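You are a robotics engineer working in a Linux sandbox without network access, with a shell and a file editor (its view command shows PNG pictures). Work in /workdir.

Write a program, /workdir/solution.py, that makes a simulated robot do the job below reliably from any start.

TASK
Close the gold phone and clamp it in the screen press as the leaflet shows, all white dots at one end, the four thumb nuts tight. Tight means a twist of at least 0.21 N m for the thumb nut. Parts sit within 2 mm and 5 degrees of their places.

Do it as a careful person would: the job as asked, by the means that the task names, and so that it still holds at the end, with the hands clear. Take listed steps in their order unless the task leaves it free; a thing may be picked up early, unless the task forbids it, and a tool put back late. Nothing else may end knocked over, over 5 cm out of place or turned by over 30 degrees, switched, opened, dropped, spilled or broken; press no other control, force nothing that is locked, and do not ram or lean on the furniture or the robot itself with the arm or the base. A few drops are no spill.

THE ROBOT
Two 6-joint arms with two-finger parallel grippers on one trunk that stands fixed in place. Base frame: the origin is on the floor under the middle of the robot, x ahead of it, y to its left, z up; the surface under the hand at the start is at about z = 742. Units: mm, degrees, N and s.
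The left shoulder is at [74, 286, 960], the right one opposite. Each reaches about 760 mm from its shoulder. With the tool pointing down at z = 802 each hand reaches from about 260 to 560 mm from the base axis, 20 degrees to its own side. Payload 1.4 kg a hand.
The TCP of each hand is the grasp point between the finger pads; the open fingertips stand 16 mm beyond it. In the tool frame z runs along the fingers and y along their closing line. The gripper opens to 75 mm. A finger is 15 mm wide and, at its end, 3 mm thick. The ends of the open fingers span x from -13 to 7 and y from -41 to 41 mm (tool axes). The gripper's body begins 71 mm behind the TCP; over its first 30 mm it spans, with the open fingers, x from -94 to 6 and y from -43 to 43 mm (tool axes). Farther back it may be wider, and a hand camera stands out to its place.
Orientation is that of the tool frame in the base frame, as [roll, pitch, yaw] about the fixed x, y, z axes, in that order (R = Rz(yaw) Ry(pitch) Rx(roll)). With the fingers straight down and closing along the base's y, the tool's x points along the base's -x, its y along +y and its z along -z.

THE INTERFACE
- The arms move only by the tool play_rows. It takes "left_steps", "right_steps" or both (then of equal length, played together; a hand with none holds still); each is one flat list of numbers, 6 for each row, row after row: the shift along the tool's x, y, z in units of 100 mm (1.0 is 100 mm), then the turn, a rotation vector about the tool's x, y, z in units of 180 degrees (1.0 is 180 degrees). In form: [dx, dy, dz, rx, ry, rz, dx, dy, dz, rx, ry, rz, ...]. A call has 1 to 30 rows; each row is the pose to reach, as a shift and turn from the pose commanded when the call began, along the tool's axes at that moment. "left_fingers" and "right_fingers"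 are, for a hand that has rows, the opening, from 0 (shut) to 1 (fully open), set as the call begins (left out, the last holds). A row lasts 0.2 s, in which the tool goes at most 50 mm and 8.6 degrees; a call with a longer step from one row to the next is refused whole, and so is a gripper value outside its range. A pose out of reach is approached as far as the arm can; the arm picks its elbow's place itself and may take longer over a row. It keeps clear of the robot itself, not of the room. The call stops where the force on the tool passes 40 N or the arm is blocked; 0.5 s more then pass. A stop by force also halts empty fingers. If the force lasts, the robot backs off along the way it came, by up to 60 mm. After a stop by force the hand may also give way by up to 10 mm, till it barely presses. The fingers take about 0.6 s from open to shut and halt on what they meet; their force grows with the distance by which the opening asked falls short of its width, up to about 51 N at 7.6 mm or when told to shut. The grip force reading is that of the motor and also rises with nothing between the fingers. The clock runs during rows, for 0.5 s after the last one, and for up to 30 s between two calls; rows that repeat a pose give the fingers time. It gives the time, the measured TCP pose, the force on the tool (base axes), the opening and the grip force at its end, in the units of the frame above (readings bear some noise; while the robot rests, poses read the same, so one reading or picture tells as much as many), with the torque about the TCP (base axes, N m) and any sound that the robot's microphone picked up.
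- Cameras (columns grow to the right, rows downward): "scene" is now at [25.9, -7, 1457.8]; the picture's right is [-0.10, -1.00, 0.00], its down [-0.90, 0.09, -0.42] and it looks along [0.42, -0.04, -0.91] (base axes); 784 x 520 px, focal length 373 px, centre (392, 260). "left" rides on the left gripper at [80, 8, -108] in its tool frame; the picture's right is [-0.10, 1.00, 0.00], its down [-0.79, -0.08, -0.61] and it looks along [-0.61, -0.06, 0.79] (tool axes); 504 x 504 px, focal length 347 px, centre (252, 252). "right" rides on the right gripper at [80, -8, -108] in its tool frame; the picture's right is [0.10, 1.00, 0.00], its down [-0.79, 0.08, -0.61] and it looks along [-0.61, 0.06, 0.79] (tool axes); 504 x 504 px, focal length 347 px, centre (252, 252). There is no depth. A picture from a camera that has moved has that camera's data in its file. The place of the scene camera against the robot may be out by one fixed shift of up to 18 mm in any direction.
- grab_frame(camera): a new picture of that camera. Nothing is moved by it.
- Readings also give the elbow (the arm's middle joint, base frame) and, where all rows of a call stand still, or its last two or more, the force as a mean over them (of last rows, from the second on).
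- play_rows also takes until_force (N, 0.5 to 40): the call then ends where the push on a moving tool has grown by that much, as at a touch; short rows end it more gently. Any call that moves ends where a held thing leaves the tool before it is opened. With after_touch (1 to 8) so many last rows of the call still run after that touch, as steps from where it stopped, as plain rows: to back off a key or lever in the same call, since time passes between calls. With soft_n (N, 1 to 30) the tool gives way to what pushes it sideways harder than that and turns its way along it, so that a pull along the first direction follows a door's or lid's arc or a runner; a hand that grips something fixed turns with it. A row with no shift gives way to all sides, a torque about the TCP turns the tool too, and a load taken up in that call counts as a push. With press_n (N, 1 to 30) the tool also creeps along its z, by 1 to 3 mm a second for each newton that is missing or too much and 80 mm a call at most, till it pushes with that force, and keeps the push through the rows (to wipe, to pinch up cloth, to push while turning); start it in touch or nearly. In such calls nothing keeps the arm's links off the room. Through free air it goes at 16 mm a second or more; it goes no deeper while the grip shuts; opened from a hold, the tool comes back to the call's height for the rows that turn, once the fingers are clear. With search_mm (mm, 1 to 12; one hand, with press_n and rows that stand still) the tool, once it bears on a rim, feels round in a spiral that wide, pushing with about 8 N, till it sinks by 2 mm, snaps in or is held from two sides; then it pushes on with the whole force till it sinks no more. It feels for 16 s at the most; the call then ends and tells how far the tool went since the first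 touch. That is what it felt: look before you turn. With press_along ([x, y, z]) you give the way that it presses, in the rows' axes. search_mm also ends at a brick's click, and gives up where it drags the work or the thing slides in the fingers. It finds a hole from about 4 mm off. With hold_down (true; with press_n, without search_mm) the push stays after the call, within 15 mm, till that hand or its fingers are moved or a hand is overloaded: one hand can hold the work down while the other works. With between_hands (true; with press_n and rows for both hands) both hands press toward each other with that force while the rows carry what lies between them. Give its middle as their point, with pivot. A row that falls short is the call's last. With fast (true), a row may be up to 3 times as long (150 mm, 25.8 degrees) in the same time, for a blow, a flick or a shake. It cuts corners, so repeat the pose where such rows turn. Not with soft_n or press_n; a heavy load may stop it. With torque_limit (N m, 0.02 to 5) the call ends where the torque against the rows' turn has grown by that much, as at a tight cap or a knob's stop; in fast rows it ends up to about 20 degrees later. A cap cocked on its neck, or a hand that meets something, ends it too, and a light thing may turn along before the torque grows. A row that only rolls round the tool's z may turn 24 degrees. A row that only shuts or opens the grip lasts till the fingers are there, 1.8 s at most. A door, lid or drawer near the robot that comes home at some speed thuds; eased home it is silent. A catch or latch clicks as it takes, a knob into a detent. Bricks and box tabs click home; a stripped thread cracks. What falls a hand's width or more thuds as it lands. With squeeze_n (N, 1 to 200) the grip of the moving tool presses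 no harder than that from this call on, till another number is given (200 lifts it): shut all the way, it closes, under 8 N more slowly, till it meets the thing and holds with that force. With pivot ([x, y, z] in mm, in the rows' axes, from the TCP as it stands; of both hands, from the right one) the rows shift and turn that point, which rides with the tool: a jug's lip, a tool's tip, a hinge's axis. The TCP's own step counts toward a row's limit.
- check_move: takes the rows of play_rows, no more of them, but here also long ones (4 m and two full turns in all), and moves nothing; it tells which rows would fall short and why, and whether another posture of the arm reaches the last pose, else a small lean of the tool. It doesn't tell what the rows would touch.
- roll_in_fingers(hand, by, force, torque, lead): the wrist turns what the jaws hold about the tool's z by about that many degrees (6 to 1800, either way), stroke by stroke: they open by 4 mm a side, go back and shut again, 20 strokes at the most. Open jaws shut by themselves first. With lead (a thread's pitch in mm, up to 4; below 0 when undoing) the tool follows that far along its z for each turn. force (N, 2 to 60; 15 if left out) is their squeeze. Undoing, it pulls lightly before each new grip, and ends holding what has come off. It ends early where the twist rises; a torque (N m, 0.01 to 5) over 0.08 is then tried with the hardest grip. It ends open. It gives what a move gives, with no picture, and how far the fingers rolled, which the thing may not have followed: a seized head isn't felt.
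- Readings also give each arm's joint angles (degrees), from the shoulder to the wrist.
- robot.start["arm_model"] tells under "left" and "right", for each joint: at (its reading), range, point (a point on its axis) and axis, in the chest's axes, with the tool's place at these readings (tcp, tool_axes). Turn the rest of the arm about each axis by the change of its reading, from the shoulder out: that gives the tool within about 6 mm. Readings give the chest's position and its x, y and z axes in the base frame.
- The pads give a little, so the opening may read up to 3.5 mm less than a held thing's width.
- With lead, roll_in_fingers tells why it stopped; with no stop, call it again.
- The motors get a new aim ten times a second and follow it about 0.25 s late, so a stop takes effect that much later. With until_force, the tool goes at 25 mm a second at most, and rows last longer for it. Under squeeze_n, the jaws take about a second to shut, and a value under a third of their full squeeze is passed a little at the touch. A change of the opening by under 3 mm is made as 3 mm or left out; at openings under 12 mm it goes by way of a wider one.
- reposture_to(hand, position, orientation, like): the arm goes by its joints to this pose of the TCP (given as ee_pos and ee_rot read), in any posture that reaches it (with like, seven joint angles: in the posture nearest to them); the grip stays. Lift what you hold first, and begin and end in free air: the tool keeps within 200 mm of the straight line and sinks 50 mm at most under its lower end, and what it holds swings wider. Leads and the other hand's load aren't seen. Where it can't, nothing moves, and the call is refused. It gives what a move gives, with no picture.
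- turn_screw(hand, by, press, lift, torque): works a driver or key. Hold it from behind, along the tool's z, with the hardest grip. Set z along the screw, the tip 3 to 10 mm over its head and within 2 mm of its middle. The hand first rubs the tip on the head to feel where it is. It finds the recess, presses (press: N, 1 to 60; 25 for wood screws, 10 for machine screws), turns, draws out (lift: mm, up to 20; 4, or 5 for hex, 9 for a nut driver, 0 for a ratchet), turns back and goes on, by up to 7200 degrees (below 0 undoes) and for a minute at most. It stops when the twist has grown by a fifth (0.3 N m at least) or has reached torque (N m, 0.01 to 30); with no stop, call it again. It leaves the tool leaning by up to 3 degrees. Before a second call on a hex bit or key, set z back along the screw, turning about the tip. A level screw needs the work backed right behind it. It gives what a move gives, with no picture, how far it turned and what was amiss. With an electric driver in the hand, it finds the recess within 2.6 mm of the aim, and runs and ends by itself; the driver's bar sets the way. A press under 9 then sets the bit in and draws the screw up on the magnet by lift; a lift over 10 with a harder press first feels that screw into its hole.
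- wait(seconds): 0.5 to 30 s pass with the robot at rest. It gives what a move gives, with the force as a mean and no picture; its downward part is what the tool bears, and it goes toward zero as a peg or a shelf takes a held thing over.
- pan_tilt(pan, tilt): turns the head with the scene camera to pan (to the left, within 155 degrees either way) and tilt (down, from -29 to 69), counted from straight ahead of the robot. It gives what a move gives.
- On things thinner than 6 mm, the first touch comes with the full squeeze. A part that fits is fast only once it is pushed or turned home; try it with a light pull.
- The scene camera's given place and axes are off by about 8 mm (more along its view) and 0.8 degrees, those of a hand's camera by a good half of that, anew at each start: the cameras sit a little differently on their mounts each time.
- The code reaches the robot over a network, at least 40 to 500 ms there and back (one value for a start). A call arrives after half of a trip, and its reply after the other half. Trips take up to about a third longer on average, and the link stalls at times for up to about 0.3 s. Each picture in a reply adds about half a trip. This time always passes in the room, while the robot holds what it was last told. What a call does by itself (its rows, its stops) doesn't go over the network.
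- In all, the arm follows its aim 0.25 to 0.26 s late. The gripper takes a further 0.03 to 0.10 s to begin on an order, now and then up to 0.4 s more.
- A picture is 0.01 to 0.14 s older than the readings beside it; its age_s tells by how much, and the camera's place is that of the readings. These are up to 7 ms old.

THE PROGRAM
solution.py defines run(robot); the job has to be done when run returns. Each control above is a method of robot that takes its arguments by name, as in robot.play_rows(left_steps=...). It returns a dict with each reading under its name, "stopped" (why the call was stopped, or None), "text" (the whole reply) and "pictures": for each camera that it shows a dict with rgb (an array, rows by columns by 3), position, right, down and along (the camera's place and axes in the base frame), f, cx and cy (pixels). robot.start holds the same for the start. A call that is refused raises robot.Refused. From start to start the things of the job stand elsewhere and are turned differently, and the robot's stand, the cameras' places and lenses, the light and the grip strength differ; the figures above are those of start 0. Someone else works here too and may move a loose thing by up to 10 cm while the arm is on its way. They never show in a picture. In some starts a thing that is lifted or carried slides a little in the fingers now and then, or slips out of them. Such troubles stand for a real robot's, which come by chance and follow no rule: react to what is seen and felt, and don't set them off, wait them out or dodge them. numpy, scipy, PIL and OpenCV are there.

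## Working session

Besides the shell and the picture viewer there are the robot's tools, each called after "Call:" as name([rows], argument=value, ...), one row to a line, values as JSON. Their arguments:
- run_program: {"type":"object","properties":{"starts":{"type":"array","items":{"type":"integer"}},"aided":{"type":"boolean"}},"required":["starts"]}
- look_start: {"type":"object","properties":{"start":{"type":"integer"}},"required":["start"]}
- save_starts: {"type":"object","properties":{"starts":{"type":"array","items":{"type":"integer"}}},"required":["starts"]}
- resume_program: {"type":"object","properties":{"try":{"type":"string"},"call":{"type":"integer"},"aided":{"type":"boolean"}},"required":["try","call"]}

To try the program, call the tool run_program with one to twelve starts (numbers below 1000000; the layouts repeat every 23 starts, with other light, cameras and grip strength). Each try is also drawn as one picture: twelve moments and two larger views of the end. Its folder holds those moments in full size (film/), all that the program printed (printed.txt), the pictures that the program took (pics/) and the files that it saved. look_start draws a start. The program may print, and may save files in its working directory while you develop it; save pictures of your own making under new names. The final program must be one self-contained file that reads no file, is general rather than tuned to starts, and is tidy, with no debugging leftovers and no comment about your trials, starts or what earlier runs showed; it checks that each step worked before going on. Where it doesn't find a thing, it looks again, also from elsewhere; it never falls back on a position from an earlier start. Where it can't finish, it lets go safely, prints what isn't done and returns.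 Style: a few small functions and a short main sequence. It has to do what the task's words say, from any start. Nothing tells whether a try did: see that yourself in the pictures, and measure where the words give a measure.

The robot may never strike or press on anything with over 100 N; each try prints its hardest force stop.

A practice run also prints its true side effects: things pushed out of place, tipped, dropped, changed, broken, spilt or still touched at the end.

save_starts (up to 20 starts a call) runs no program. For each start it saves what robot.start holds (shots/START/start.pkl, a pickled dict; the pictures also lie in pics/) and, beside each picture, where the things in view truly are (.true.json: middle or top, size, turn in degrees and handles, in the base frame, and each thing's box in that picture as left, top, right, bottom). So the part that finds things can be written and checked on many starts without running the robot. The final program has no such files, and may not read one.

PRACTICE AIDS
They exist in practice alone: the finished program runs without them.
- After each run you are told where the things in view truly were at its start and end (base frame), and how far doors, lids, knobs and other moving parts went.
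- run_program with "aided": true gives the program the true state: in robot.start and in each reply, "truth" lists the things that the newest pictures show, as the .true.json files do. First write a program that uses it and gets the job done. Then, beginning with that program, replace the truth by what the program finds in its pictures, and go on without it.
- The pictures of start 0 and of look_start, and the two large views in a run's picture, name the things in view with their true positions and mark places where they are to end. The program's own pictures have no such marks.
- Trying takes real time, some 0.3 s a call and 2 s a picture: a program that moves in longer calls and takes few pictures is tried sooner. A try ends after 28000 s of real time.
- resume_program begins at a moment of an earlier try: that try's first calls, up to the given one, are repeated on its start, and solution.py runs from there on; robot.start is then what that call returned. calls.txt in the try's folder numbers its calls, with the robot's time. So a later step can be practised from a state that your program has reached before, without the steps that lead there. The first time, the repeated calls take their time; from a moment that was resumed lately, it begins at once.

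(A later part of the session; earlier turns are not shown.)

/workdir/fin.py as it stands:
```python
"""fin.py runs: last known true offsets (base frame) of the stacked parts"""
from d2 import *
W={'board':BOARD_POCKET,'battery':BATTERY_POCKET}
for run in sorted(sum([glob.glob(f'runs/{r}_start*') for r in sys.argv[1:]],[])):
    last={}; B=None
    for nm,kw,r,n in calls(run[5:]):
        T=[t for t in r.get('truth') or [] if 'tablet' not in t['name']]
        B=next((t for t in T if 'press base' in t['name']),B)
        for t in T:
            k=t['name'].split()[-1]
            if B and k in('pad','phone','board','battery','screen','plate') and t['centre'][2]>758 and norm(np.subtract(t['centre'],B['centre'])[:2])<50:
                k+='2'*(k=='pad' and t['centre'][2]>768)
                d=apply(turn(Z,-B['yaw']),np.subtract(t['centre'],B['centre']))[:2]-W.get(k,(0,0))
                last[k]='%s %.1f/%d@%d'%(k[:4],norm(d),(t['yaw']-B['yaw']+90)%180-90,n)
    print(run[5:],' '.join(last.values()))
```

Call:
run_program(starts=[44,45,46,47,48,49,50,51,52,53,54,55], aided=true)

```text
start 44: the program ran to its end; ended at 1873 s after 1021 calls; force stops 0; side effects: none; picture: runs/032_start44/film.png
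truly, at the start (base frame, mm): screen press base middle [499.0, 46.0, 770.0], turned -43.0 degrees; pressing pad middle [252.0, 11.0, 744.0], turned -37.0 degrees; open gold phone middle [620.0, -62.0, 745.0], turned 46.0 degrees; small logic board middle [594.0, -241.0, 744.0], turned -23.0 degrees; narrow silver battery middle [417.0, -11.0, 744.0], turned 139.0 degrees; small phone screen middle [682.0, -131.0, 751.0], turned 45.0 degrees; pressing pad middle [347.0, -112.0, 744.0], turned -10.0 degrees; press plate middle [368.0, 163.0, 756.0], turned 45.0 degrees; thumb nut middle [476.0, -147.0, 749.0], turned -21.0 degrees; thumb nut middle [568.0, -184.0, 749.0], turned -179.0 degrees; thumb nut middle [484.0, -221.0, 749.0], turned -66.0 degrees; thumb nut middle [326.0, 36.0, 749.0], turned 151.0 degrees; tablet main board middle [187.0, 223.0, 751.0], turned -45.0 degrees; tablet battery middle [290.0, 269.0, 745.0], turned -45.0 degrees; tablet battery middle [233.0, 325.0, 745.0], turned -45.0 degrees; press leaflet middle [676.0, 200.0, 873.0], turned -43.0 degrees
truly, at the end (base frame, mm): screen press base middle [499.0, 46.0, 770.0], turned -43.0 degrees; press plate middle [499.0, 46.0, 791.0], turned -44.0 degrees; thumb nut middle [582.0, 29.0, 790.0], turned -26.0 degrees; thumb nut middle [520.0, -36.0, 790.0], turned -162.0 degrees; thumb nut middle [478.0, 128.0, 790.0], turned -62.0 degrees; thumb nut middle [416.0, 63.0, 790.0], turned 152.0 degrees; open tablet middle [92.0, 431.0, 755.0], turned -45.0 degrees; tablet battery middle [233.0, 325.0, 745.0], turned -45.0 degrees; tablet leaflet middle [254.0, 593.0, 873.0], turned -45.0 degrees; tablet battery middle [290.0, 269.0, 745.0], turned -45.0 degrees; tablet main board middle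 [187.0, 223.0, 751.0], turned -45.0 degrees

start 45: the program ran to its end; ended at 2093 s after 1426 calls; force stops 0; side effects: none; picture: runs/032_start45/film.png
truly, at the start (base frame, mm): screen press base middle [529.0, 82.0, 770.0], turned -54.0 degrees; pressing pad middle [266.0, 52.0, 744.0], turned -41.0 degrees; open gold phone middle [633.0, -47.0, 745.0], turned -139.0 degrees; small logic board middle [546.0, -254.0, 744.0], turned -126.0 degrees; narrow silver battery middle [518.0, -179.0, 744.0], turned 145.0 degrees; small phone screen middle [706.0, -104.0, 751.0], turned 46.0 degrees; pressing pad middle [387.0, -35.0, 744.0], turned 33.0 degrees; press plate middle [403.0, 198.0, 756.0], turned 45.0 degrees; thumb nut middle [495.0, -98.0, 749.0], turned 172.0 degrees; thumb nut middle [601.0, -172.0, 749.0], turned 141.0 degrees; thumb nut middle [621.0, -258.0, 749.0], turned 157.0 degrees; thumb nut middle [295.0, 118.0, 749.0], turned 152.0 degrees; shield can middle [194.0, 180.0, 744.0], turned -45.0 degrees; tablet main board middle [223.0, 258.0, 751.0], turned -45.0 degrees; tablet battery middle [325.0, 304.0, 745.0], turned -45.0 degrees; tablet battery middle [269.0, 361.0, 745.0], turned -45.0 degrees
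truly, at the end (base frame, mm): screen press base middle [529.0, 82.0, 770.0], turned -54.0 degrees; press plate middle [529.0, 81.0, 791.0], turned 126.0 degrees; thumb nut middle [451.0, 113.0, 790.0], turned -173.0 degrees; thumb nut middle [523.0, 166.0, 790.0], turned -17.0 degrees; thumb nut middle [536.0, -3.0, 790.0], turned -174.0 degrees; thumb nut middle [608.0, 50.0, 790.0], turned 175.0 degrees; open tablet middle [127.0, 467.0, 755.0], turned -45.0 degrees; tablet battery middle [269.0, 361.0, 745.0], turned -45.0 degrees; tablet main board middle [223.0, 258.0, 751.0], turned -45.0 degrees; tablet battery middle [325.0, 304.0, 745.0], turned -45.0 degrees; tablet leaflet middle [289.0, 628.0, 873.0], turned -45.0 degrees; shield can middle [194.0, 180.0, 744.0], turned -45.0 degrees

start 46: the program ran to its end; ended at 1611 s after 977 calls; force stops 0; side effects: none; picture: runs/032_start46/film.png
truly, at the start (base frame, mm): screen press base middle [466.0, 72.0, 770.0], turned -66.0 degrees; pressing pad middle [201.0, 60.0, 744.0], turned -45.0 degrees; open gold phone middle [592.0, -31.0, 745.0], turned 53.0 degrees; small logic board middle [487.0, -309.0, 744.0], turned -64.0 degrees; narrow silver battery middle [465.0, -212.0, 744.0], turned 163.0 degrees; small phone screen middle [647.0, -95.0, 751.0], turned 45.0 degrees; pressing pad middle [373.0, -59.0, 744.0], turned 108.0 degrees; press plate middle [332.0, 198.0, 756.0], turned 45.0 degrees; thumb nut middle [493.0, -138.0, 749.0], turned 6.0 degrees; thumb nut middle [538.0, -168.0, 749.0], turned 140.0 degrees; thumb nut middle [532.0, -271.0, 749.0], turned -129.0 degrees; thumb nut middle [307.0, 21.0, 749.0], turned 98.0 degrees; tablet battery middle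 [255.0, 304.0, 745.0], turned -45.0 degrees; tablet battery middle [198.0, 361.0, 745.0], turned -45.0 degrees; press leaflet middle [591.0, 265.0, 873.0], turned -48.0 degrees
truly, at the end (base frame, mm): screen press base middle [466.0, 72.0, 770.0], turned -66.0 degrees; press plate middle [466.0, 71.0, 791.0], turned 113.0 degrees; thumb nut middle [536.0, 24.0, 790.0], turned 9.0 degrees; thumb nut middle [479.0, 156.0, 790.0], turned 175.0 degrees; thumb nut middle [454.0, -12.0, 790.0], turned -82.0 degrees; thumb nut middle [396.0, 121.0, 790.0], turned 106.0 degrees; tablet battery middle [198.0, 361.0, 745.0], turned -45.0 degrees; tablet battery middle [255.0, 304.0, 745.0], turned -45.0 degrees; tablet main board middle [152.0, 258.0, 751.0], turned -45.0 degrees; open tablet middle [57.0, 467.0, 755.0], turned -45.0 degrees; tablet leaflet middle [218.0, 628.0, 873.0], turned -45.0 degrees; press leaflet middle [591.0, 265.0, 873.0], turned -48.0 degrees

start 47: the program ran to its end; ended at 1262 s after 470 calls; force stops 0; side effects: none; picture: runs/032_start47/film.png
truly, at the start (base frame, mm): screen press base middle [533.0, 276.0, 770.0], turned -10.0 degrees; pressing pad middle [270.0, 258.0, 744.0], turned -46.0 degrees; open gold phone middle [654.0, 180.0, 745.0], turned 45.0 degrees; small logic board middle [415.0, 37.0, 744.0], turned -52.0 degrees; narrow silver battery middle [476.0, 98.0, 744.0], turned 18.0 degrees; small phone screen middle [718.0, 117.0, 751.0], turned 45.0 degrees; pressing pad middle [388.0, 175.0, 744.0], turned -51.0 degrees; press plate middle [403.0, 410.0, 756.0], turned 45.0 degrees; thumb nut middle [527.0, 46.0, 749.0], turned 100.0 degrees; thumb nut middle [634.0, 54.0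, 749.0], turned -8.0 degrees; thumb nut middle [574.0, -47.0, 749.0], turned -21.0 degrees; thumb nut middle [283.0, 338.0, 749.0], turned -47.0 degrees; shield can middle [194.0, 392.0, 744.0], turned -45.0 degrees; tablet main board middle [223.0, 470.0, 751.0], turned -45.0 degrees; tablet battery middle [325.0, 516.0, 745.0], turned -45.0 degrees; press leaflet middle [687.0, 456.0, 873.0], turned -43.0 degrees
truly, at the end (base frame, mm): screen press base middle [533.0, 276.0, 770.0], turned -10.0 degrees; pressing pad middle [270.0, 258.0, 744.0], turned -46.0 degrees; open gold phone middle [533.0, 276.0, 766.0], turned -11.0 degrees; small logic board middle [376.0, 93.0, 744.0], turned -125.0 degrees; narrow silver battery middle [476.0, 98.0, 744.0], turned 18.0 degrees; small phone screen middle [718.0, 117.0, 751.0], turned 45.0 degrees; pressing pad middle [533.0, 276.0, 760.0], turned -10.0 degrees; press plate middle [403.0, 410.0, 756.0], turned 45.0 degrees; thumb nut middle [527.0, 46.0, 749.0], turned 100.0 degrees; thumb nut middle [634.0, 54.0, 749.0], turned -8.0 degrees; thumb nut middle [574.0, -47.0, 749.0], turned -21.0 degrees; thumb nut middle [283.0, 338.0, 749.0], turned -47.0 degrees; shield can middle [194.0, 392.0, 744.0], turned -45.0 degrees; tablet main board middle [223.0, 470.0, 751.0], turned -45.0 degrees; tablet battery middle [325.0, 516.0, 745.0], turned -45.0 degrees; tablet battery middle [269.0, 573.0, 745.0], turned -45.0 degrees
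Stopped: not found: board. Not done: board, battery, screen, second pad, plate, a nut, a nut, a nut, a nut, tightening the nuts

start 48: the program ran to its end; ended at 1200 s after 769 calls; force stops 8, the hardest at 67 N; side effects: none; picture: runs/032_start48/film.png
truly, at the start (base frame, mm): screen press base middle [473.0, 276.0, 770.0], turned -150.0 degrees; pressing pad middle [280.0, 301.0, 744.0], turned -131.0 degrees; open gold phone middle [610.0, 226.0, 745.0], turned 49.0 degrees; small logic board middle [524.0, 20.0, 744.0], turned -107.0 degrees; narrow silver battery middle [501.0, 158.0, 744.0], turned 39.0 degrees; small phone screen middle [682.0, 152.0, 751.0], turned 45.0 degrees; pressing pad middle [349.0, 122.0, 744.0], turned -75.0 degrees; press plate middle [368.0, 446.0, 756.0], turned 47.0 degrees; thumb nut middle [576.0, 123.0, 749.0], turned 157.0 degrees; thumb nut middle [516.0, 97.0, 749.0], turned 51.0 degrees; thumb nut middle [592.0, -22.0, 747.0], turned -100.0 degrees; thumb nut middle [240.0, 351.0, 749.0], turned -51.0 degrees; tablet battery middle [290.0, 552.0, 745.0], turned -45.0 degrees; tablet main board middle [187.0, 506.0, 751.0], turned -45.0 degrees; press leaflet middle [658.0, 491.0, 873.0], turned -40.0 degrees; card reader middle [4.0, 506.0, 744.0], turned -45.0 degrees
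truly, at the end (base frame, mm): screen press base middle [473.0, 276.0, 770.0], turned -150.0 degrees; press plate middle [472.0, 276.0, 791.0], turned -151.0 degrees; thumb nut middle [558.0, 273.0, 791.0], turned -27.0 degrees; thumb nut middle [433.0, 201.0, 791.0], turned -172.0 degrees; thumb nut middle [600.0, -10.0, 747.0], turned -70.0 degrees; thumb nut middle [513.0, 351.0, 791.0], turned -61.0 degrees; tablet main board middle [187.0, 506.0, 751.0], turned -45.0 degrees; tablet battery middle [290.0, 552.0, 745.0], turned -45.0 degrees; tablet battery middle [233.0, 608.0, 745.0], turned -45.0 degrees; small camera middle [-42.0, 552.0, 745.0], turned -45.0 degrees; open tablet middle [92.0, 714.0, 755.0], turned -45.0 degrees
Stopped: the left arm was stopped: stopped in row 9 (left hand): the arm was blocked (hand on something outside); the commanded pose is now the measured one. Not done: a nut, tightening the nuts

start 49: the program ran to its end; ended at 1798 s after 1084 calls; force stops 0; side effects: none; picture: runs/032_start49/film.png
truly, at the start (base frame, mm): screen press base middle [559.0, 240.0, 770.0], turned -44.0 degrees; pressing pad middle [269.0, 190.0, 744.0], turned -49.0 degrees; open gold phone middle [643.0, 99.0, 745.0], turned 43.0 degrees; small logic board middle [539.0, 36.0, 744.0], turned 117.0 degrees; narrow silver battery middle [568.0, -88.0, 744.0], turned -140.0 degrees; small phone screen middle [712.0, 46.0, 751.0], turned 43.0 degrees; pressing pad middle [402.0, 106.0, 744.0], turned 36.0 degrees; press plate middle [367.0, 298.0, 756.0], turned 47.0 degrees; thumb nut middle [451.0, 36.0, 749.0], turned -142.0 degrees; thumb nut middle [500.0, -64.0, 749.0], turned -179.0 degrees; thumb nut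 middle [623.0, -31.0, 749.0], turned -152.0 degrees; thumb nut middle [447.0, 216.0, 749.0], turned -28.0 degrees; shield can middle [194.0, 322.0, 744.0], turned -45.0 degrees; tablet main board middle [223.0, 400.0, 751.0], turned -45.0 degrees; tablet battery middle [325.0, 445.0, 745.0], turned -45.0 degrees; tablet battery middle [269.0, 502.0, 745.0], turned -45.0 degrees
truly, at the end (base frame, mm): screen press base middle [559.0, 240.0, 770.0], turned -45.0 degrees; press plate middle [558.0, 240.0, 791.0], turned 135.0 degrees; thumb nut middle [642.0, 221.0, 790.0], turned -152.0 degrees; thumb nut middle [578.0, 157.0, 790.0], turned -170.0 degrees; thumb nut middle [539.0, 322.0, 790.0], turned -135.0 degrees; thumb nut middle [476.0, 258.0, 790.0], turned 95.0 degrees; tablet main board middle [223.0, 400.0, 751.0], turned -45.0 degrees; shield can middle [194.0, 322.0, 744.0], turned -45.0 degrees; tablet battery middle [269.0, 502.0, 745.0], turned -45.0 degrees; tablet battery middle [325.0, 445.0, 745.0], turned -45.0 degrees; open tablet middle [127.0, 608.0, 755.0], turned -45.0 degrees; tablet leaflet middle [289.0, 770.0, 873.0], turned -45.0 degrees

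start 50: the program ran to its end; ended at 1906 s after 1173 calls; force stops 0; side effects: none; picture: runs/032_start50/film.png
truly, at the start (base frame, mm): screen press base middle [509.0, 54.0, 770.0], turned -2.0 degrees; pressing pad middle [269.0, 62.0, 744.0], turned -44.0 degrees; open gold phone middle [646.0, -40.0, 745.0], turned 39.0 degrees; small logic board middle [467.0, -130.0, 744.0], turned 67.0 degrees; narrow silver battery middle [573.0, -198.0, 744.0], turned 126.0 degrees; small phone screen middle [702.0, -102.0, 751.0], turned 42.0 degrees; pressing pad middle [371.0, -45.0, 744.0], turned 138.0 degrees; press plate middle [403.0, 198.0, 756.0], turned 45.0 degrees; thumb nut middle [574.0, -121.0, 749.0], turned 131.0 degrees; thumb nut middle [550.0, -266.0, 749.0], turned -62.0 degrees; thumb nut middle [661.0, -197.0, 749.0], turned -31.0 degrees; thumb nut middle [333.0, 86.0, 749.0], turned 134.0 degrees; shield can middle [194.0, 180.0, 744.0], turned -45.0 degrees; tablet main board middle [223.0, 258.0, 751.0], turned -45.0 degrees; tablet battery middle [325.0, 304.0, 745.0], turned -45.0 degrees; tablet battery middle [269.0, 361.0, 745.0], turned -45.0 degrees
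truly, at the end (base frame, mm): screen press base middle [509.0, 54.0, 770.0], turned -2.0 degrees; press plate middle [508.0, 55.0, 791.0], turned -2.0 degrees; thumb nut middle [436.0, 11.0, 790.0], turned 120.0 degrees; thumb nut middle [438.0, 101.0, 790.0], turned -79.0 degrees; thumb nut middle [580.0, 7.0, 791.0], turned 4.0 degrees; thumb nut middle [582.0, 97.0, 790.0], turned 137.0 degrees; open tablet middle [127.0, 467.0, 755.0], turned -45.0 degrees; tablet battery middle [269.0, 361.0, 745.0], turned -45.0 degrees; tablet main board middle [223.0, 258.0, 751.0], turned -45.0 degrees; tablet battery middle [325.0, 304.0, 745.0], turned -45.0 degrees; tablet leaflet middle [289.0, 628.0, 873.0], turned -45.0 degrees; shield can middle [194.0, 180.0, 744.0], turned -45.0 degrees

start 51: the program ran to its end; ended at 1122 s after 689 calls; force stops 0; side effects: none; picture: runs/032_start51/film.png
truly, at the start (base frame, mm): screen press base middle [494.0, 186.0, 770.0], turned 136.0 degrees; pressing pad middle [247.0, 148.0, 744.0], turned -42.0 degrees; open gold phone middle [621.0, 77.0, 745.0], turned 38.0 degrees; small logic board middle [697.0, -43.0, 744.0], turned -95.0 degrees; narrow silver battery middle [398.0, -40.0, 744.0], turned 44.0 degrees; small phone screen middle [682.0, 11.0, 751.0], turned 45.0 degrees; pressing pad middle [389.0, 75.0, 744.0], turned -68.0 degrees; press plate middle [368.0, 304.0, 756.0], turned 45.0 degrees; thumb nut middle [484.0, -24.0, 749.0], turned 63.0 degrees; thumb nut middle [575.0, -59.0, 749.0], turned 115.0 degrees; thumb nut middle [451.0, -71.0, 749.0], turned 94.0 degrees; thumb nut middle [271.0, 231.0, 749.0], turned -165.0 degrees; tablet battery middle [290.0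, 410.0, 745.0], turned -45.0 degrees; tablet main board middle [187.0, 364.0, 751.0], turned -45.0 degrees; tablet battery middle [233.0, 467.0, 745.0], turned -45.0 degrees; press leaflet middle [691.0, 331.0, 873.0], turned -44.0 degrees
truly, at the end (base frame, mm): screen press base middle [494.0, 186.0, 770.0], turned 136.0 degrees; pressing pad middle [495.0, 186.0, 760.0], turned -44.0 degrees; press plate middle [495.0, 187.0, 791.0], turned 136.0 degrees; thumb nut middle [411.0, 204.0, 790.0], turned 95.0 degrees; thumb nut middle [578.0, 62.0, 755.0], turned 161.0 degrees; thumb nut middle [451.0, -71.0, 749.0], turned 94.0 degrees; thumb nut middle [271.0, 231.0, 749.0], turned -165.0 degrees; tablet main board middle [187.0, 364.0, 751.0], turned -45.0 degrees; tablet battery middle [233.0, 467.0, 745.0], turned -45.0 degrees; tablet battery middle [290.0, 410.0, 745.0], turned -45.0 degrees; open tablet middle [92.0, 573.0, 755.0], turned -45.0 degrees; tablet leaflet middle [254.0, 734.0, 873.0], turned -45.0 degrees
Stopped: the nut was not gripped. Not done: a nut, a nut, a nut, tightening the nuts

start 52: the program ran to its end; ended at 962 s after 547 calls; force stops 0; side effects: none; picture: runs/032_start52/film.png
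truly, at the start (base frame, mm): screen press base middle [450.0, 239.0, 770.0], turned 56.0 degrees; pressing pad middle [230.0, 230.0, 744.0], turned -45.0 degrees; open gold phone middle [617.0, 145.0, 745.0], turned 39.0 degrees; small logic board middle [691.0, 13.0, 743.0], turned -119.0 degrees; narrow silver battery middle [518.0, 101.0, 744.0], turned -52.0 degrees; small phone screen middle [674.0, 86.0, 751.0], turned 43.0 degrees; pressing pad middle [339.0, 120.0, 744.0], turned -45.0 degrees; press plate middle [368.0, 375.0, 756.0], turned 45.0 degrees; thumb nut middle [450.0, 74.0, 749.0], turned 98.0 degrees; thumb nut middle [537.0, 5.0, 749.0], turned 69.0 degrees; thumb nut middle [504.0, -41.0, 749.0], turned -158.0 degrees; thumb nut middle [258.0, 299.0, 749.0], turned -87.0 degrees; tablet main board middle [187.0, 435.0, 751.0], turned -45.0 degrees; tablet battery middle [290.0, 481.0, 745.0], turned -45.0 degrees; tablet battery middle [233.0, 537.0, 745.0], turned -45.0 degrees; press leaflet middle [687.0, 376.0, 873.0], turned -44.0 degrees
truly, at the end (base frame, mm): screen press base middle [450.0, 239.0, 770.0], turned 56.0 degrees; pressing pad middle [230.0, 230.0, 744.0], turned -45.0 degrees; open gold phone middle [256.0, 134.0, 745.0], turned 168.0 degrees; small logic board middle [298.0, 120.0, 747.0], turned 166.0 degrees; narrow silver battery middle [518.0, 101.0, 744.0], turned -52.0 degrees; small phone screen middle [674.0, 86.0, 751.0], turned 43.0 degrees; pressing pad middle [450.0, 239.0, 760.0], turned 57.0 degrees; press plate middle [368.0, 375.0, 756.0], turned 45.0 degrees; thumb nut middle [450.0, 74.0, 749.0], turned 98.0 degrees; thumb nut middle [537.0, 5.0, 749.0], turned 69.0 degrees; thumb nut middle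 [504.0, -41.0, 749.0], turned -158.0 degrees; thumb nut middle [258.0, 299.0, 749.0], turned -87.0 degrees; tablet main board middle [187.0, 435.0, 751.0], turned -45.0 degrees; shield can middle [159.0, 357.0, 744.0], turned -45.0 degrees; tablet battery middle [290.0, 481.0, 745.0], turned -45.0 degrees; tablet battery middle [233.0, 537.0, 745.0], turned -45.0 degrees
Stopped: the board was not gripped. Not done: board, battery, screen, second pad, plate, a nut, a nut, a nut, a nut, tightening the nuts

start 53: the program ran to its end; ended at 1415 s after 897 calls; force stops 0; side effects: none; picture: runs/032_start53/film.png
truly, at the start (base frame, mm): screen press base middle [425.0, 54.0, 770.0], turned -45.0 degrees; pressing pad middle [230.0, 88.0, 744.0], turned -45.0 degrees; open gold phone middle [624.0, 2.0, 745.0], turned 46.0 degrees; small logic board middle [510.0, -215.0, 744.0], turned -72.0 degrees; narrow silver battery middle [483.0, -124.0, 744.0], turned 11.0 degrees; small phone screen middle [678.0, -51.0, 751.0], turned 44.0 degrees; pressing pad middle [390.0, -86.0, 744.0], turned 150.0 degrees; press plate middle [365.0, 229.0, 756.0], turned 43.0 degrees; thumb nut middle [455.0, -170.0, 749.0], turned -93.0 degrees; thumb nut middle [533.0, -62.0, 749.0], turned 110.0 degrees; thumb nut middle [636.0, -181.0, 747.0], turned 84.0 degrees; thumb nut middle [271.0, 150.0, 749.0], turned -117.0 degrees; tablet main board middle [187.0, 293.0, 751.0], turned -45.0 degrees; tablet battery middle [290.0, 339.0, 745.0], turned -45.0 degrees; tablet battery middle [233.0, 396.0, 745.0], turned -45.0 degrees; press leaflet middle [686.0, 259.0, 873.0], turned -44.0 degrees
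truly, at the end (base frame, mm): screen press base middle [425.0, 54.0, 770.0], turned -45.0 degrees; press plate middle [424.0, 55.0, 791.0], turned 135.0 degrees; thumb nut middle [343.0, 74.0, 790.0], turned 88.0 degrees; thumb nut middle [407.0, 137.0, 790.0], turned 93.0 degrees; thumb nut middle [444.0, -28.0, 790.0], turned 148.0 degrees; thumb nut middle [508.0, 35.0, 790.0], turned -122.0 degrees; tablet battery middle [233.0, 396.0, 745.0], turned -45.0 degrees; tablet main board middle [187.0, 293.0, 751.0], turned -45.0 degrees; tablet battery middle [290.0, 339.0, 745.0], turned -45.0 degrees; open tablet middle [92.0, 502.0, 755.0], turned -45.0 degrees; tablet leaflet middle [254.0, 664.0, 873.0], turned -45.0 degrees

start 54: the program ran to its end; ended at 1517 s after 882 calls; force stops 0; side effects: none; picture: runs/032_start54/film.png
truly, at the start (base frame, mm): screen press base middle [428.0, 255.0, 770.0], turned -56.0 degrees; pressing pad middle [357.0, 147.0, 744.0], turned -48.0 degrees; open gold phone middle [544.0, 153.0, 745.0], turned 38.0 degrees; small logic board middle [457.0, -118.0, 744.0], turned 22.0 degrees; narrow silver battery middle [350.0, 9.0, 744.0], turned 62.0 degrees; small phone screen middle [609.0, 93.0, 751.0], turned 45.0 degrees; pressing pad middle [269.0, 120.0, 744.0], turned -45.0 degrees; press plate middle [295.0, 384.0, 756.0], turned 46.0 degrees; thumb nut middle [466.0, 69.0, 749.0], turned -64.0 degrees; thumb nut middle [415.0, -29.0, 749.0], turned -167.0 degrees; thumb nut middle [467.0, 0.0, 749.0], turned -146.0 degrees; thumb nut middle [212.0, 239.0, 749.0], turned 91.0 degrees; tablet battery middle [219.0, 481.0, 745.0], turned -45.0 degrees; press leaflet middle [671.0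, 364.0, 873.0], turned -45.0 degrees
truly, at the end (base frame, mm): screen press base middle [428.0, 256.0, 770.0], turned -56.0 degrees; press plate middle [427.0, 255.0, 791.0], turned 124.0 degrees; thumb nut middle [351.0, 290.0, 790.0], turned 7.0 degrees; thumb nut middle [505.0, 221.0, 790.0], turned -131.0 degrees; thumb nut middle [425.0, 340.0, 790.0], turned 107.0 degrees; thumb nut middle [430.0, 171.0, 790.0], turned -8.0 degrees; tablet battery middle [219.0, 481.0, 745.0], turned -45.0 degrees; tablet battery middle [163.0, 537.0, 745.0], turned -45.0 degrees; antenna block middle [-60.0, 520.0, 745.0], turned -45.0 degrees; open tablet middle [21.0, 643.0, 755.0], turned -45.0 degrees; tablet leaflet middle [183.0, 805.0, 873.0], turned -45.0 degrees

start 55: the program ran to its end; ended at 1922 s after 1292 calls; force stops 0; side effects: none; picture: runs/032_start55/film.png
truly, at the start (base frame, mm): screen press base middle [542.0, 121.0, 770.0], turned 32.0 degrees; pressing pad middle [265.0, 124.0, 744.0], turned -45.0 degrees; open gold phone middle [654.0, 39.0, 745.0], turned 45.0 degrees; small logic board middle [455.0, 26.0, 744.0], turned 175.0 degrees; narrow silver battery middle [464.0, -58.0, 744.0], turned -23.0 degrees; small phone screen middle [718.0, -25.0, 751.0], turned 45.0 degrees; pressing pad middle [375.0, 14.0, 744.0], turned -45.0 degrees; press plate middle [420.0, 253.0, 756.0], turned 42.0 degrees; thumb nut middle [492.0, -20.0, 749.0], turned -69.0 degrees; thumb nut middle [528.0, -108.0, 749.0], turned -5.0 degrees; thumb nut middle [583.0, -40.0, 749.0], turned -135.0 degrees; thumb nut middle [370.0, 119.0, 749.0], turned -55.0 degrees; shield can middle [194.0, 251.0, 744.0], turned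 -45.0 degrees; tablet main board middle [223.0, 329.0, 751.0], turned -45.0 degrees; tablet battery middle [325.0, 375.0, 745.0], turned -45.0 degrees; tablet battery middle [269.0, 431.0, 745.0], turned -45.0 degrees
truly, at the end (base frame, mm): screen press base middle [542.0, 121.0, 770.0], turned 32.0 degrees; press plate middle [542.0, 120.0, 791.0], turned 32.0 degrees; thumb nut middle [505.0, 45.0, 790.0], turned -80.0 degrees; thumb nut middle [457.0, 121.0, 790.0], turned -46.0 degrees; thumb nut middle [627.0, 121.0, 790.0], turned -150.0 degrees; thumb nut middle [580.0, 197.0, 790.0], turned 74.0 degrees; tablet main board middle [223.0, 329.0, 751.0], turned -45.0 degrees; tablet battery middle [269.0, 431.0, 745.0], turned -45.0 degrees; tablet battery middle [325.0, 375.0, 745.0], turned -45.0 degrees; shield can middle [194.0, 251.0, 744.0], turned -45.0 degrees; open tablet middle [127.0, 537.0, 755.0], turned -45.0 degrees; tablet leaflet middle [289.0, 699.0, 873.0], turned -45.0 degrees
```

```bash
cd /workdir && echo '{}' > faults.txt && ls && wc s/*.py && python3 fin.py 032 2>&1 | tail -40
```

```text
G.json
att.py
ba.py
ba0.pkl
bias.py
build.py
d2.py
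dev.py
devhead.py
drops.py
e1.py
e2.py
e3.py
e4.py
e5.py
e6.py
ed.py
errdata.py
faults.txt
fin.py
fit.py
fl.sh
geo.py
jj.py
lg.sh
limit.txt
mont.py
nplot.py
nutturns.py
ny.py
p2.py
pics
r1.py
r2.py
r3.py
refit.py
resume.txt
rp.py
runs
s
s_v1
s_v2
s_v3
s_v4
shots
slips.py
solution.py
src
start0
sv.py
t1.py
t10.py
t11.py
t12.py
t13.py
t14.py
t15.py
t16.py
t17.py
t18.py
t19.py
t2.py
t20.py
t21.py
t22.py
t23.py
t24.py
t25.py
t26.py
t3.py
t4.py
t5.py
t6.py
t7.py
t8.py
t9.py
tab.py
tr.py
trk.py
tt.py
tw.sh
x1.py
x2.py
x3.py
x4.py
x5.py
x6.py
x7.py
zoom.py
  119   534  4117 s/a_geometry.py
  122   889  6998 s/b_shapes.py
   66   247  2432 s/c_belief.py
  279  2050 16276 s/d_vision.py
  158   948  8163 s/e_arm.py
  158  1087  9096 s/f_bench.py
  252  2048 15502 s/g_plan.py
   96   519  4424 s/h_skills.py
  274  1387 11210 s/i_parts.py
  135   724  5917 s/j_nuts.py
   53   231  2287 s/z_main.py
 1712 10664 86422 total
032_start44 pad2 1.0/-1@1020 pad 0.0/-1@1020 phon 1.0/-1@1020 boar 0.7/0@1020 batt 0.7/-1@1020 scre 1.0/0@1020 plat 0.0/-1@1021
032_start45 pad2 1.0/0@908 pad 1.0/0@1426 phon 0.0/0@987 boar 0.9/1@661 batt 0.3/0@661 scre 1.0/0@917 plat 1.0/0@1426
032_start46 pad2 0.0/-1@976 pad 1.0/-1@976 phon 1.0/-1@976 boar 1.7/0@976 batt 0.3/0@976 scre 1.0/0@976 plat 1.0/-1@977
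032_start47 pad2 1.0/0@48 pad 0.0/0@470 phon 0.0/-1@470
032_start48 pad2 0.0/0@737 pad 0.0/0@737 phon 0.0/-1@737 boar 1.2/0@323 batt 0.3/-1@737 scre 1.0/0@737 plat 1.0/-1@769
032_start49 pad2 1.0/1@1084 pad 0.0/1@1083 phon 0.0/0@1083 boar 0.5/1@1083 batt 0.2/0@1084 scre 1.4/0@1083 plat 1.0/0@1084
032_start50 pad2 1.4/0@1172 pad 0.0/0@1172 phon 0.0/1@1172 boar 0.4/1@1172 batt 0.7/1@1172 scre 1.0/1@1172 plat 1.4/0@1173
032_start51 pad2 1.0/0@689 pad 1.0/0@689 phon 1.0/0@689 boar 0.9/0@689 batt 1.2/0@510 scre 1.0/0@689 plat 1.4/0@689
032_start52 pad2 2.0/0@48 pad 0.0/1@547 phon 12.0/1@484 boar 1.1/1@484
032_start53 pad2 0.0/-1@896 pad 0.0/0@585 phon 1.0/0@582 boar 1.7/0@276 batt 1.2/0@419 scre 1.0/0@896 plat 1.4/0@897
032_start54 pad2 1.0/0@881 pad 0.0/0@882 phon 1.0/0@881 boar 1.0/0@881 batt 1.3/0@881 scre 1.4/0@881 plat 1.4/0@882
032_start55 pad2 1.4/0@1291 pad 1.0/0@1291 phon 0.0/0@1291 boar 0.5/0@1291 batt 0.4/-1@1291 scre 0.0/0@1291 plat 1.0/0@1292
```

```bash
cd /workdir && cat s/i_parts.py
```

```text
# ---------------------------------------------------------------- moving parts

SQUEEZE = {"plate": 35.0, "nut": 20.0}
WEIGHT = {"plate": 2.5}
HELD = (0.7, 0.7, 0.2, 0.5, 0.5, 1.5)
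SLIDING = (0.3, 0.3, 0.15, 0.4, 0.4, 0.5)
NUDGED = (0.4, 0.4, 0.0, 0.0, 0.0, 0.3)
LET_GO = (0.7, 0.7, 0.5, 1, 1, 1)
TOPPLED = 65.0


class Seat(NamedTuple):
    """A part's place on its parent, the height of the guides there, and how far beside and above it may be let go."""
    offset: tuple
    guides: float
    play: float
    gap: float = 0.0


def hold_of(arm, part):
    return inv(part.pose) @ arm.tool.pose


def is_holding(arm, part):
    return -5 < arm.opening - width_in(part, hold_of(arm, part)) < 2


def misfit(part, place):
    """How far each corner of a part is from its place."""
    corners = part.shape.grid(2, 2, 0) * (part.kind != "nut")
    dev_log("  misfit", part.kind, to_twist(inv(place.pose) @ part.pose), part.match)  #DEV
    return apply(inv(place.pose) @ part.pose, corners) - corners


def sight(bench, arm, part, from_afar):
    """Looks at a part, and from afar seeks it near by if it fits poorly. It must not have moved much."""
    expected = part.pose
    part.doubt((3, 3, 0, 0, 0, 3))
    view = bench.look(arm, part)
    if from_afar and part.match < SURE_MATCH and part.parent is bench.room:
        bench.find(view, part, expected[:3, 3], 130, strayed=True)
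    if part.kind == "nut":
        bench.check_side(view, part)
    change = to_twist(inv(expected) @ part.pose)
    missed = part.match < GOOD_MATCH - 0.1 and (from_afar or part.seen > WELL_SEEN)
    if missed or norm(change[:3]) > 15 or norm(change[3:]) > 12:
        raise Trouble(f"the {part.kind} is not where it was")


def approach(bench, arm, part, hold, opening):
    """Brings the fingers, opened so far, from above to a pose on a part."""
    park(bench, arm.other)
    arm.grip(max(opening, 40))
    travel(bench, arm, vantage(bench, arm, part.pose @ hold))
    sight(bench, arm, part, from_afar=True)
    if opening < 40:
        arm.grip(opening)
    travel(bench, arm, raised(arm, part.pose @ hold, LIFT))
    sight(bench, arm, part, from_afar=False)
    if np.isinf(strain(arm, obstacles(bench, arm, part), part.pose @ hold[None], opening - 4)).all():
        raise Trouble(f"the {part.kind} has to be taken another way")
    arm.steer(shift(z=2) @ part.pose @ hold, 1.3, 2.5, tries=6)
    arm.steer(shift(z=-0.7) @ part.pose @ hold, 3, 0.9, tries=5)
    dev_log("  pick miss", arm.miss(part.pose @ hold))  #DEV


def pick(bench, arm, part, hold):
    approach(bench, arm, part, hold, width_in(part, hold) + (14 if part.parent is bench.room else 6))
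    arm.grip(0, SQUEEZE.get(part.kind, 17.0))
    dev_log("  grip", part.kind, width_in(part, hold), arm.opening)  #DEV
    if not is_holding(arm, part):
        raise Trouble(f"the {part.kind} was not gripped")
    off = to_twist(inv(arm.tool.pose) @ part.pose @ hold)
    part.hang(arm.tool, from_twist(off * (1, 0, 1, 1, 1, part.kind in ROUND_WIDTH)) @ inv(hold), HELD)
    arm.hold, arm.weight = hold, WEIGHT.get(part.kind, 0.3)
    bench.look(arm, part)
    dev_log("  held", to_twist(inv(hold) @ hold_of(arm, part)), part.match)  #DEV
    withdraw(arm)


def push(bench, part, arm, start, move):
    """Pushes a part with the shut fingertips, and finds it again."""
    approach(bench, arm, part, start, 3)
    path = shift(*np.outer(move, (0.1, 0.4, 0.7, 1, 0.9))) @ shift(z=-4) @ part.pose @ start
    arm.follow(arm.solve(path), pace=5)
    withdraw(arm)
    survey(bench, [part], strayed=True)
    dev_mark(bench, "pushed")  #DEV


def check_press(bench):
    if bench.base.seen > WELL_SEEN and bench.base.match < 0.3:
        raise Trouble("the press is not where it was")


def watch(bench, arm, part):
    """Looks at the part in the hand, which may have slid, and at what it may have nudged."""
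    if not is_holding(arm, part):
        raise Trouble(f"the {part.kind} has slipped out")
    part.doubt(SLIDING)
    for other in bench.parts:
        other.doubt(NUDGED if other is not part else EXACT)
    bench.look(arm, part)


def lower(bench, arm, part, seat):
    """Lowers a held part past the guides of its seat until it is seen to be there."""
    def over(height):
        return bench.place.pose @ shift(z=height) @ hold_of(arm, part)

    entered = max(seat.guides - 4, seat.guides / 3, seat.gap)
    travel(bench, arm, raised(arm, over(seat.guides), LIFT), part)
    dev_fault(bench, arm, part)  #DEV
    watch(bench, arm, part)
    for leeway in (1.0, 1.1, 1.3, 1.6):
        check_press(bench)
        arm.steer(over(seat.guides + 4), 2.5, 2.5)
        watch(bench, arm, part)
        arm.steer(over(seat.guides + 2), 0.6, 1.2, tries=8)
        arm.steer(over(entered), 0.7, 1.5, tries=5)
        if arm.miss(over(entered))[Z] > -2.5:
            arm.steer(over(seat.gap or -0.8), 2, 1, tries=5)
        watch(bench, arm, part)
        off = misfit(part, bench.place)
        if max(np.abs(off[:, :2]).max() / seat.play, (off[:, Z].mean() - seat.gap) / (0.8 + 0.06 * seat.guides)) < leeway:
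            return
        if part.match < 0.3:
            break
    raise Trouble(f"the {part.kind} does not go down")


def let_go(arm):
    arm.weight = 0.0
    arm.follow([arm.solve(shift(z=8) @ arm.tool.pose)], pace=2.5, **arm.fingers_to(arm.opening + 6))
    withdraw(arm, LIFT - 8)


def put(bench, arm, part, seat):
    """Puts the part in the hand at the place that the bench has in mind."""
    lower(bench, arm, part, seat)
    part.hang(bench.place.parent, inv(bench.place.parent.pose) @ shift(z=-seat.gap) @ part.pose, LET_GO)
    let_go(arm)


def lay_down(bench, arm, part, spot):
    """Lays the part in the hand on a free spot."""
    travel(bench, arm, raised(arm, spot @ arm.hold, LIFT), part)
    watch(bench, arm, part)
    arm.steer(spot @ shift(z=3) @ arm.hold, 5, 2.5, tries=5)
    arm.steer(spot @ arm.hold, 6, 1.2, tries=5)
    watch(bench, arm, part)
    bench.lay(part, part.pose if tilt(part.pose) > TOPPLED else levelled(part.pose, spot[2, 3]))
    let_go(arm)


def set_aside(bench, arm, part, *later_holds):
    spots, holds = free_spots(bench, part, 300), [arm.hold, shift(z=LIFT) @ arm.hold, *later_holds]
    cost = strain(arm, obstacles(bench, arm, part, roomy=True), spots[:, None] @ holds, arm.opening + 14, 25).sum(1)
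    if not np.isfinite(cost).any():
        raise Trouble(f"there is no room for the {part.kind}")
    lay_down(bench, arm, part, spots[cost.argmin()])


def turn_up(bench, nut):
    """Gives a nut that lies on its head or on its rim a quarter turn towards upright."""
    azimuth, lean = combinations(range(0, 360, 10), (-41, 41))
    before, after = (turn(Y, 171 + way * lean) @ shift(z=-12) for way in (-1, 1))
    holds = inv(nut.pose) @ shift(*apply(nut.pose, (0, 0, 7.5))) @ turn(Z, azimuth) @ before
    ends = after @ inv(holds)
    cost = [strain(arm, obstacles(bench, arm, nut), nut.pose @ holds, NUT_OPENING) for arm in bench.arms] - 30 * ends[:, Z, Z]
    if not np.isfinite(cost.min()):
        raise Trouble("a nut cannot be turned up")
    side, best = np.unravel_index(cost.argmin(), cost.shape)
    arm = bench.arms[side]
    dev_log("turn up", arm.side, tilt(nut.pose), azimuth[best], lean[best], tilt(ends[best]), cost.min() + 30 * ends[best, Z, Z])  #DEV
    pick(bench, arm, nut, holds[best])
    height = shift(z=-apply(ends[best], nut.shape.samples[:, :3])[:, Z].min())
    arm.hold = height @ after[best]
    set_aside(bench, arm, nut, height @ before[best])


def free_hand(bench, arm):
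    """Empties a hand and lifts it clear. What it holds is set aside; what it has lost is taken to lie under it."""
    arm.rest()
    for part in bench.parts:
        if part.parent is arm.tool and is_holding(arm, part):
            withdraw(arm)
            return set_aside(bench, arm, part)
        if part.parent is arm.tool:
            bench.lay(part, resting(part.shape, part.pose, bench.supports(part)))
            part.match = 0.0
    let_go(arm)


def recover(bench, part):
    """Frees the hands, and seeks the part at work and the press if they were not seen where they should be."""
    for arm in bench.arms:
        if not is_parked(arm):
            free_hand(bench, arm)
    lost = [thing for thing in (bench.base, part) if thing.match < GOOD_MATCH and (thing is part or thing.seen > WELL_SEEN)]
    if lost:
        survey(bench, lost, strayed=True)


def persist(bench, part, step, tries):
    """Repeats a step, which is told how often it has been tried, until it gives a result."""
    trouble = None
    for count in range(tries):
        try:
            if trouble:
                recover(bench, part)
            trouble = None
            if result := step(count):
                return result
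        except Trouble as error:
            trouble = error
            dev_log("TROUBLE", trouble)  #DEV
            dev_mark(bench, "trouble")  #DEV
    raise trouble or Trouble(f"the {part.kind} is not in its place")


def loosen(bench, part, may_clear):
    """Makes a part easier to hold: moves what is in the way, or else pushes it."""
    cost, plan = plan_push(bench, part)
    if may_clear and cost > 0 and (other := in_the_way(bench, part, cost)):
        bring(bench, other, bench.room, free_spots(bench, other))
    elif plan:
        push(bench, part, *plan)
    else:
        raise Trouble(f"the {part.kind} cannot be reached")


def is_seated(bench, arm, part, seat, leeway):
    bench.look(arm, part)
    off = misfit(part, bench.place)
    dev_mark(bench, part.kind)  #DEV
    excess = max(norm(off.mean(0)[:2]) - seat.play - 0.5, np.abs(off).max() - 3.5, off[:, Z].max() - 1.3 - 0.06 * seat.guides)
    return part.match > GOOD_MATCH - 0.3 * leeway and excess < leeway


def bring(bench, part, parent, places, seat=None):
    """Brings a part to one of its places on a parent, by way of free spots where the arms need that."""
    tried = []

    def step(count):
        if part.kind == "nut" and tilt(part.pose) > TOPPLED:
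            return turn_up(bench, part)
        if part.parent is bench.room and least_effort(bench, part) > AWKWARD + count:
            return loosen(bench, part, may_clear=parent is not bench.room)
        arm, hold, target, place = plan_transfer(bench, part, parent, places, tried)
        tried.append((arm, hold))
        pick(bench, arm, part, hold)
        if target is bench.room:
            lay_down(bench, arm, part, place)
            return parent is bench.room
        bench.place.hang(parent, place, EXACT)
        put(bench, arm, part, seat)
        return is_seated(bench, arm, part, seat, leeway=0.1 * count)

    persist(bench, part, step, tries=14)


def fit(bench, part, parent, seat):
    """Fits a part into a seat on a parent, with the parent's heading."""
    headings = np.arange(0, 360, max(30, SYMMETRY.get(part.kind, 360)))
    bring(bench, part, parent, shift(*seat.offset) @ turn(Z, headings), seat)


def cover(bench, pad, phone):
    """Lays a pad on the phone, midway between the phone's middle and that of the press."""
    x, y, _ = apply(inv(bench.base.pose), phone.pose[:3, 3]) / 2
    fit(bench, pad, bench.base, Seat((x, y, 31), guides=0, play=0.8, gap=1.5))
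```

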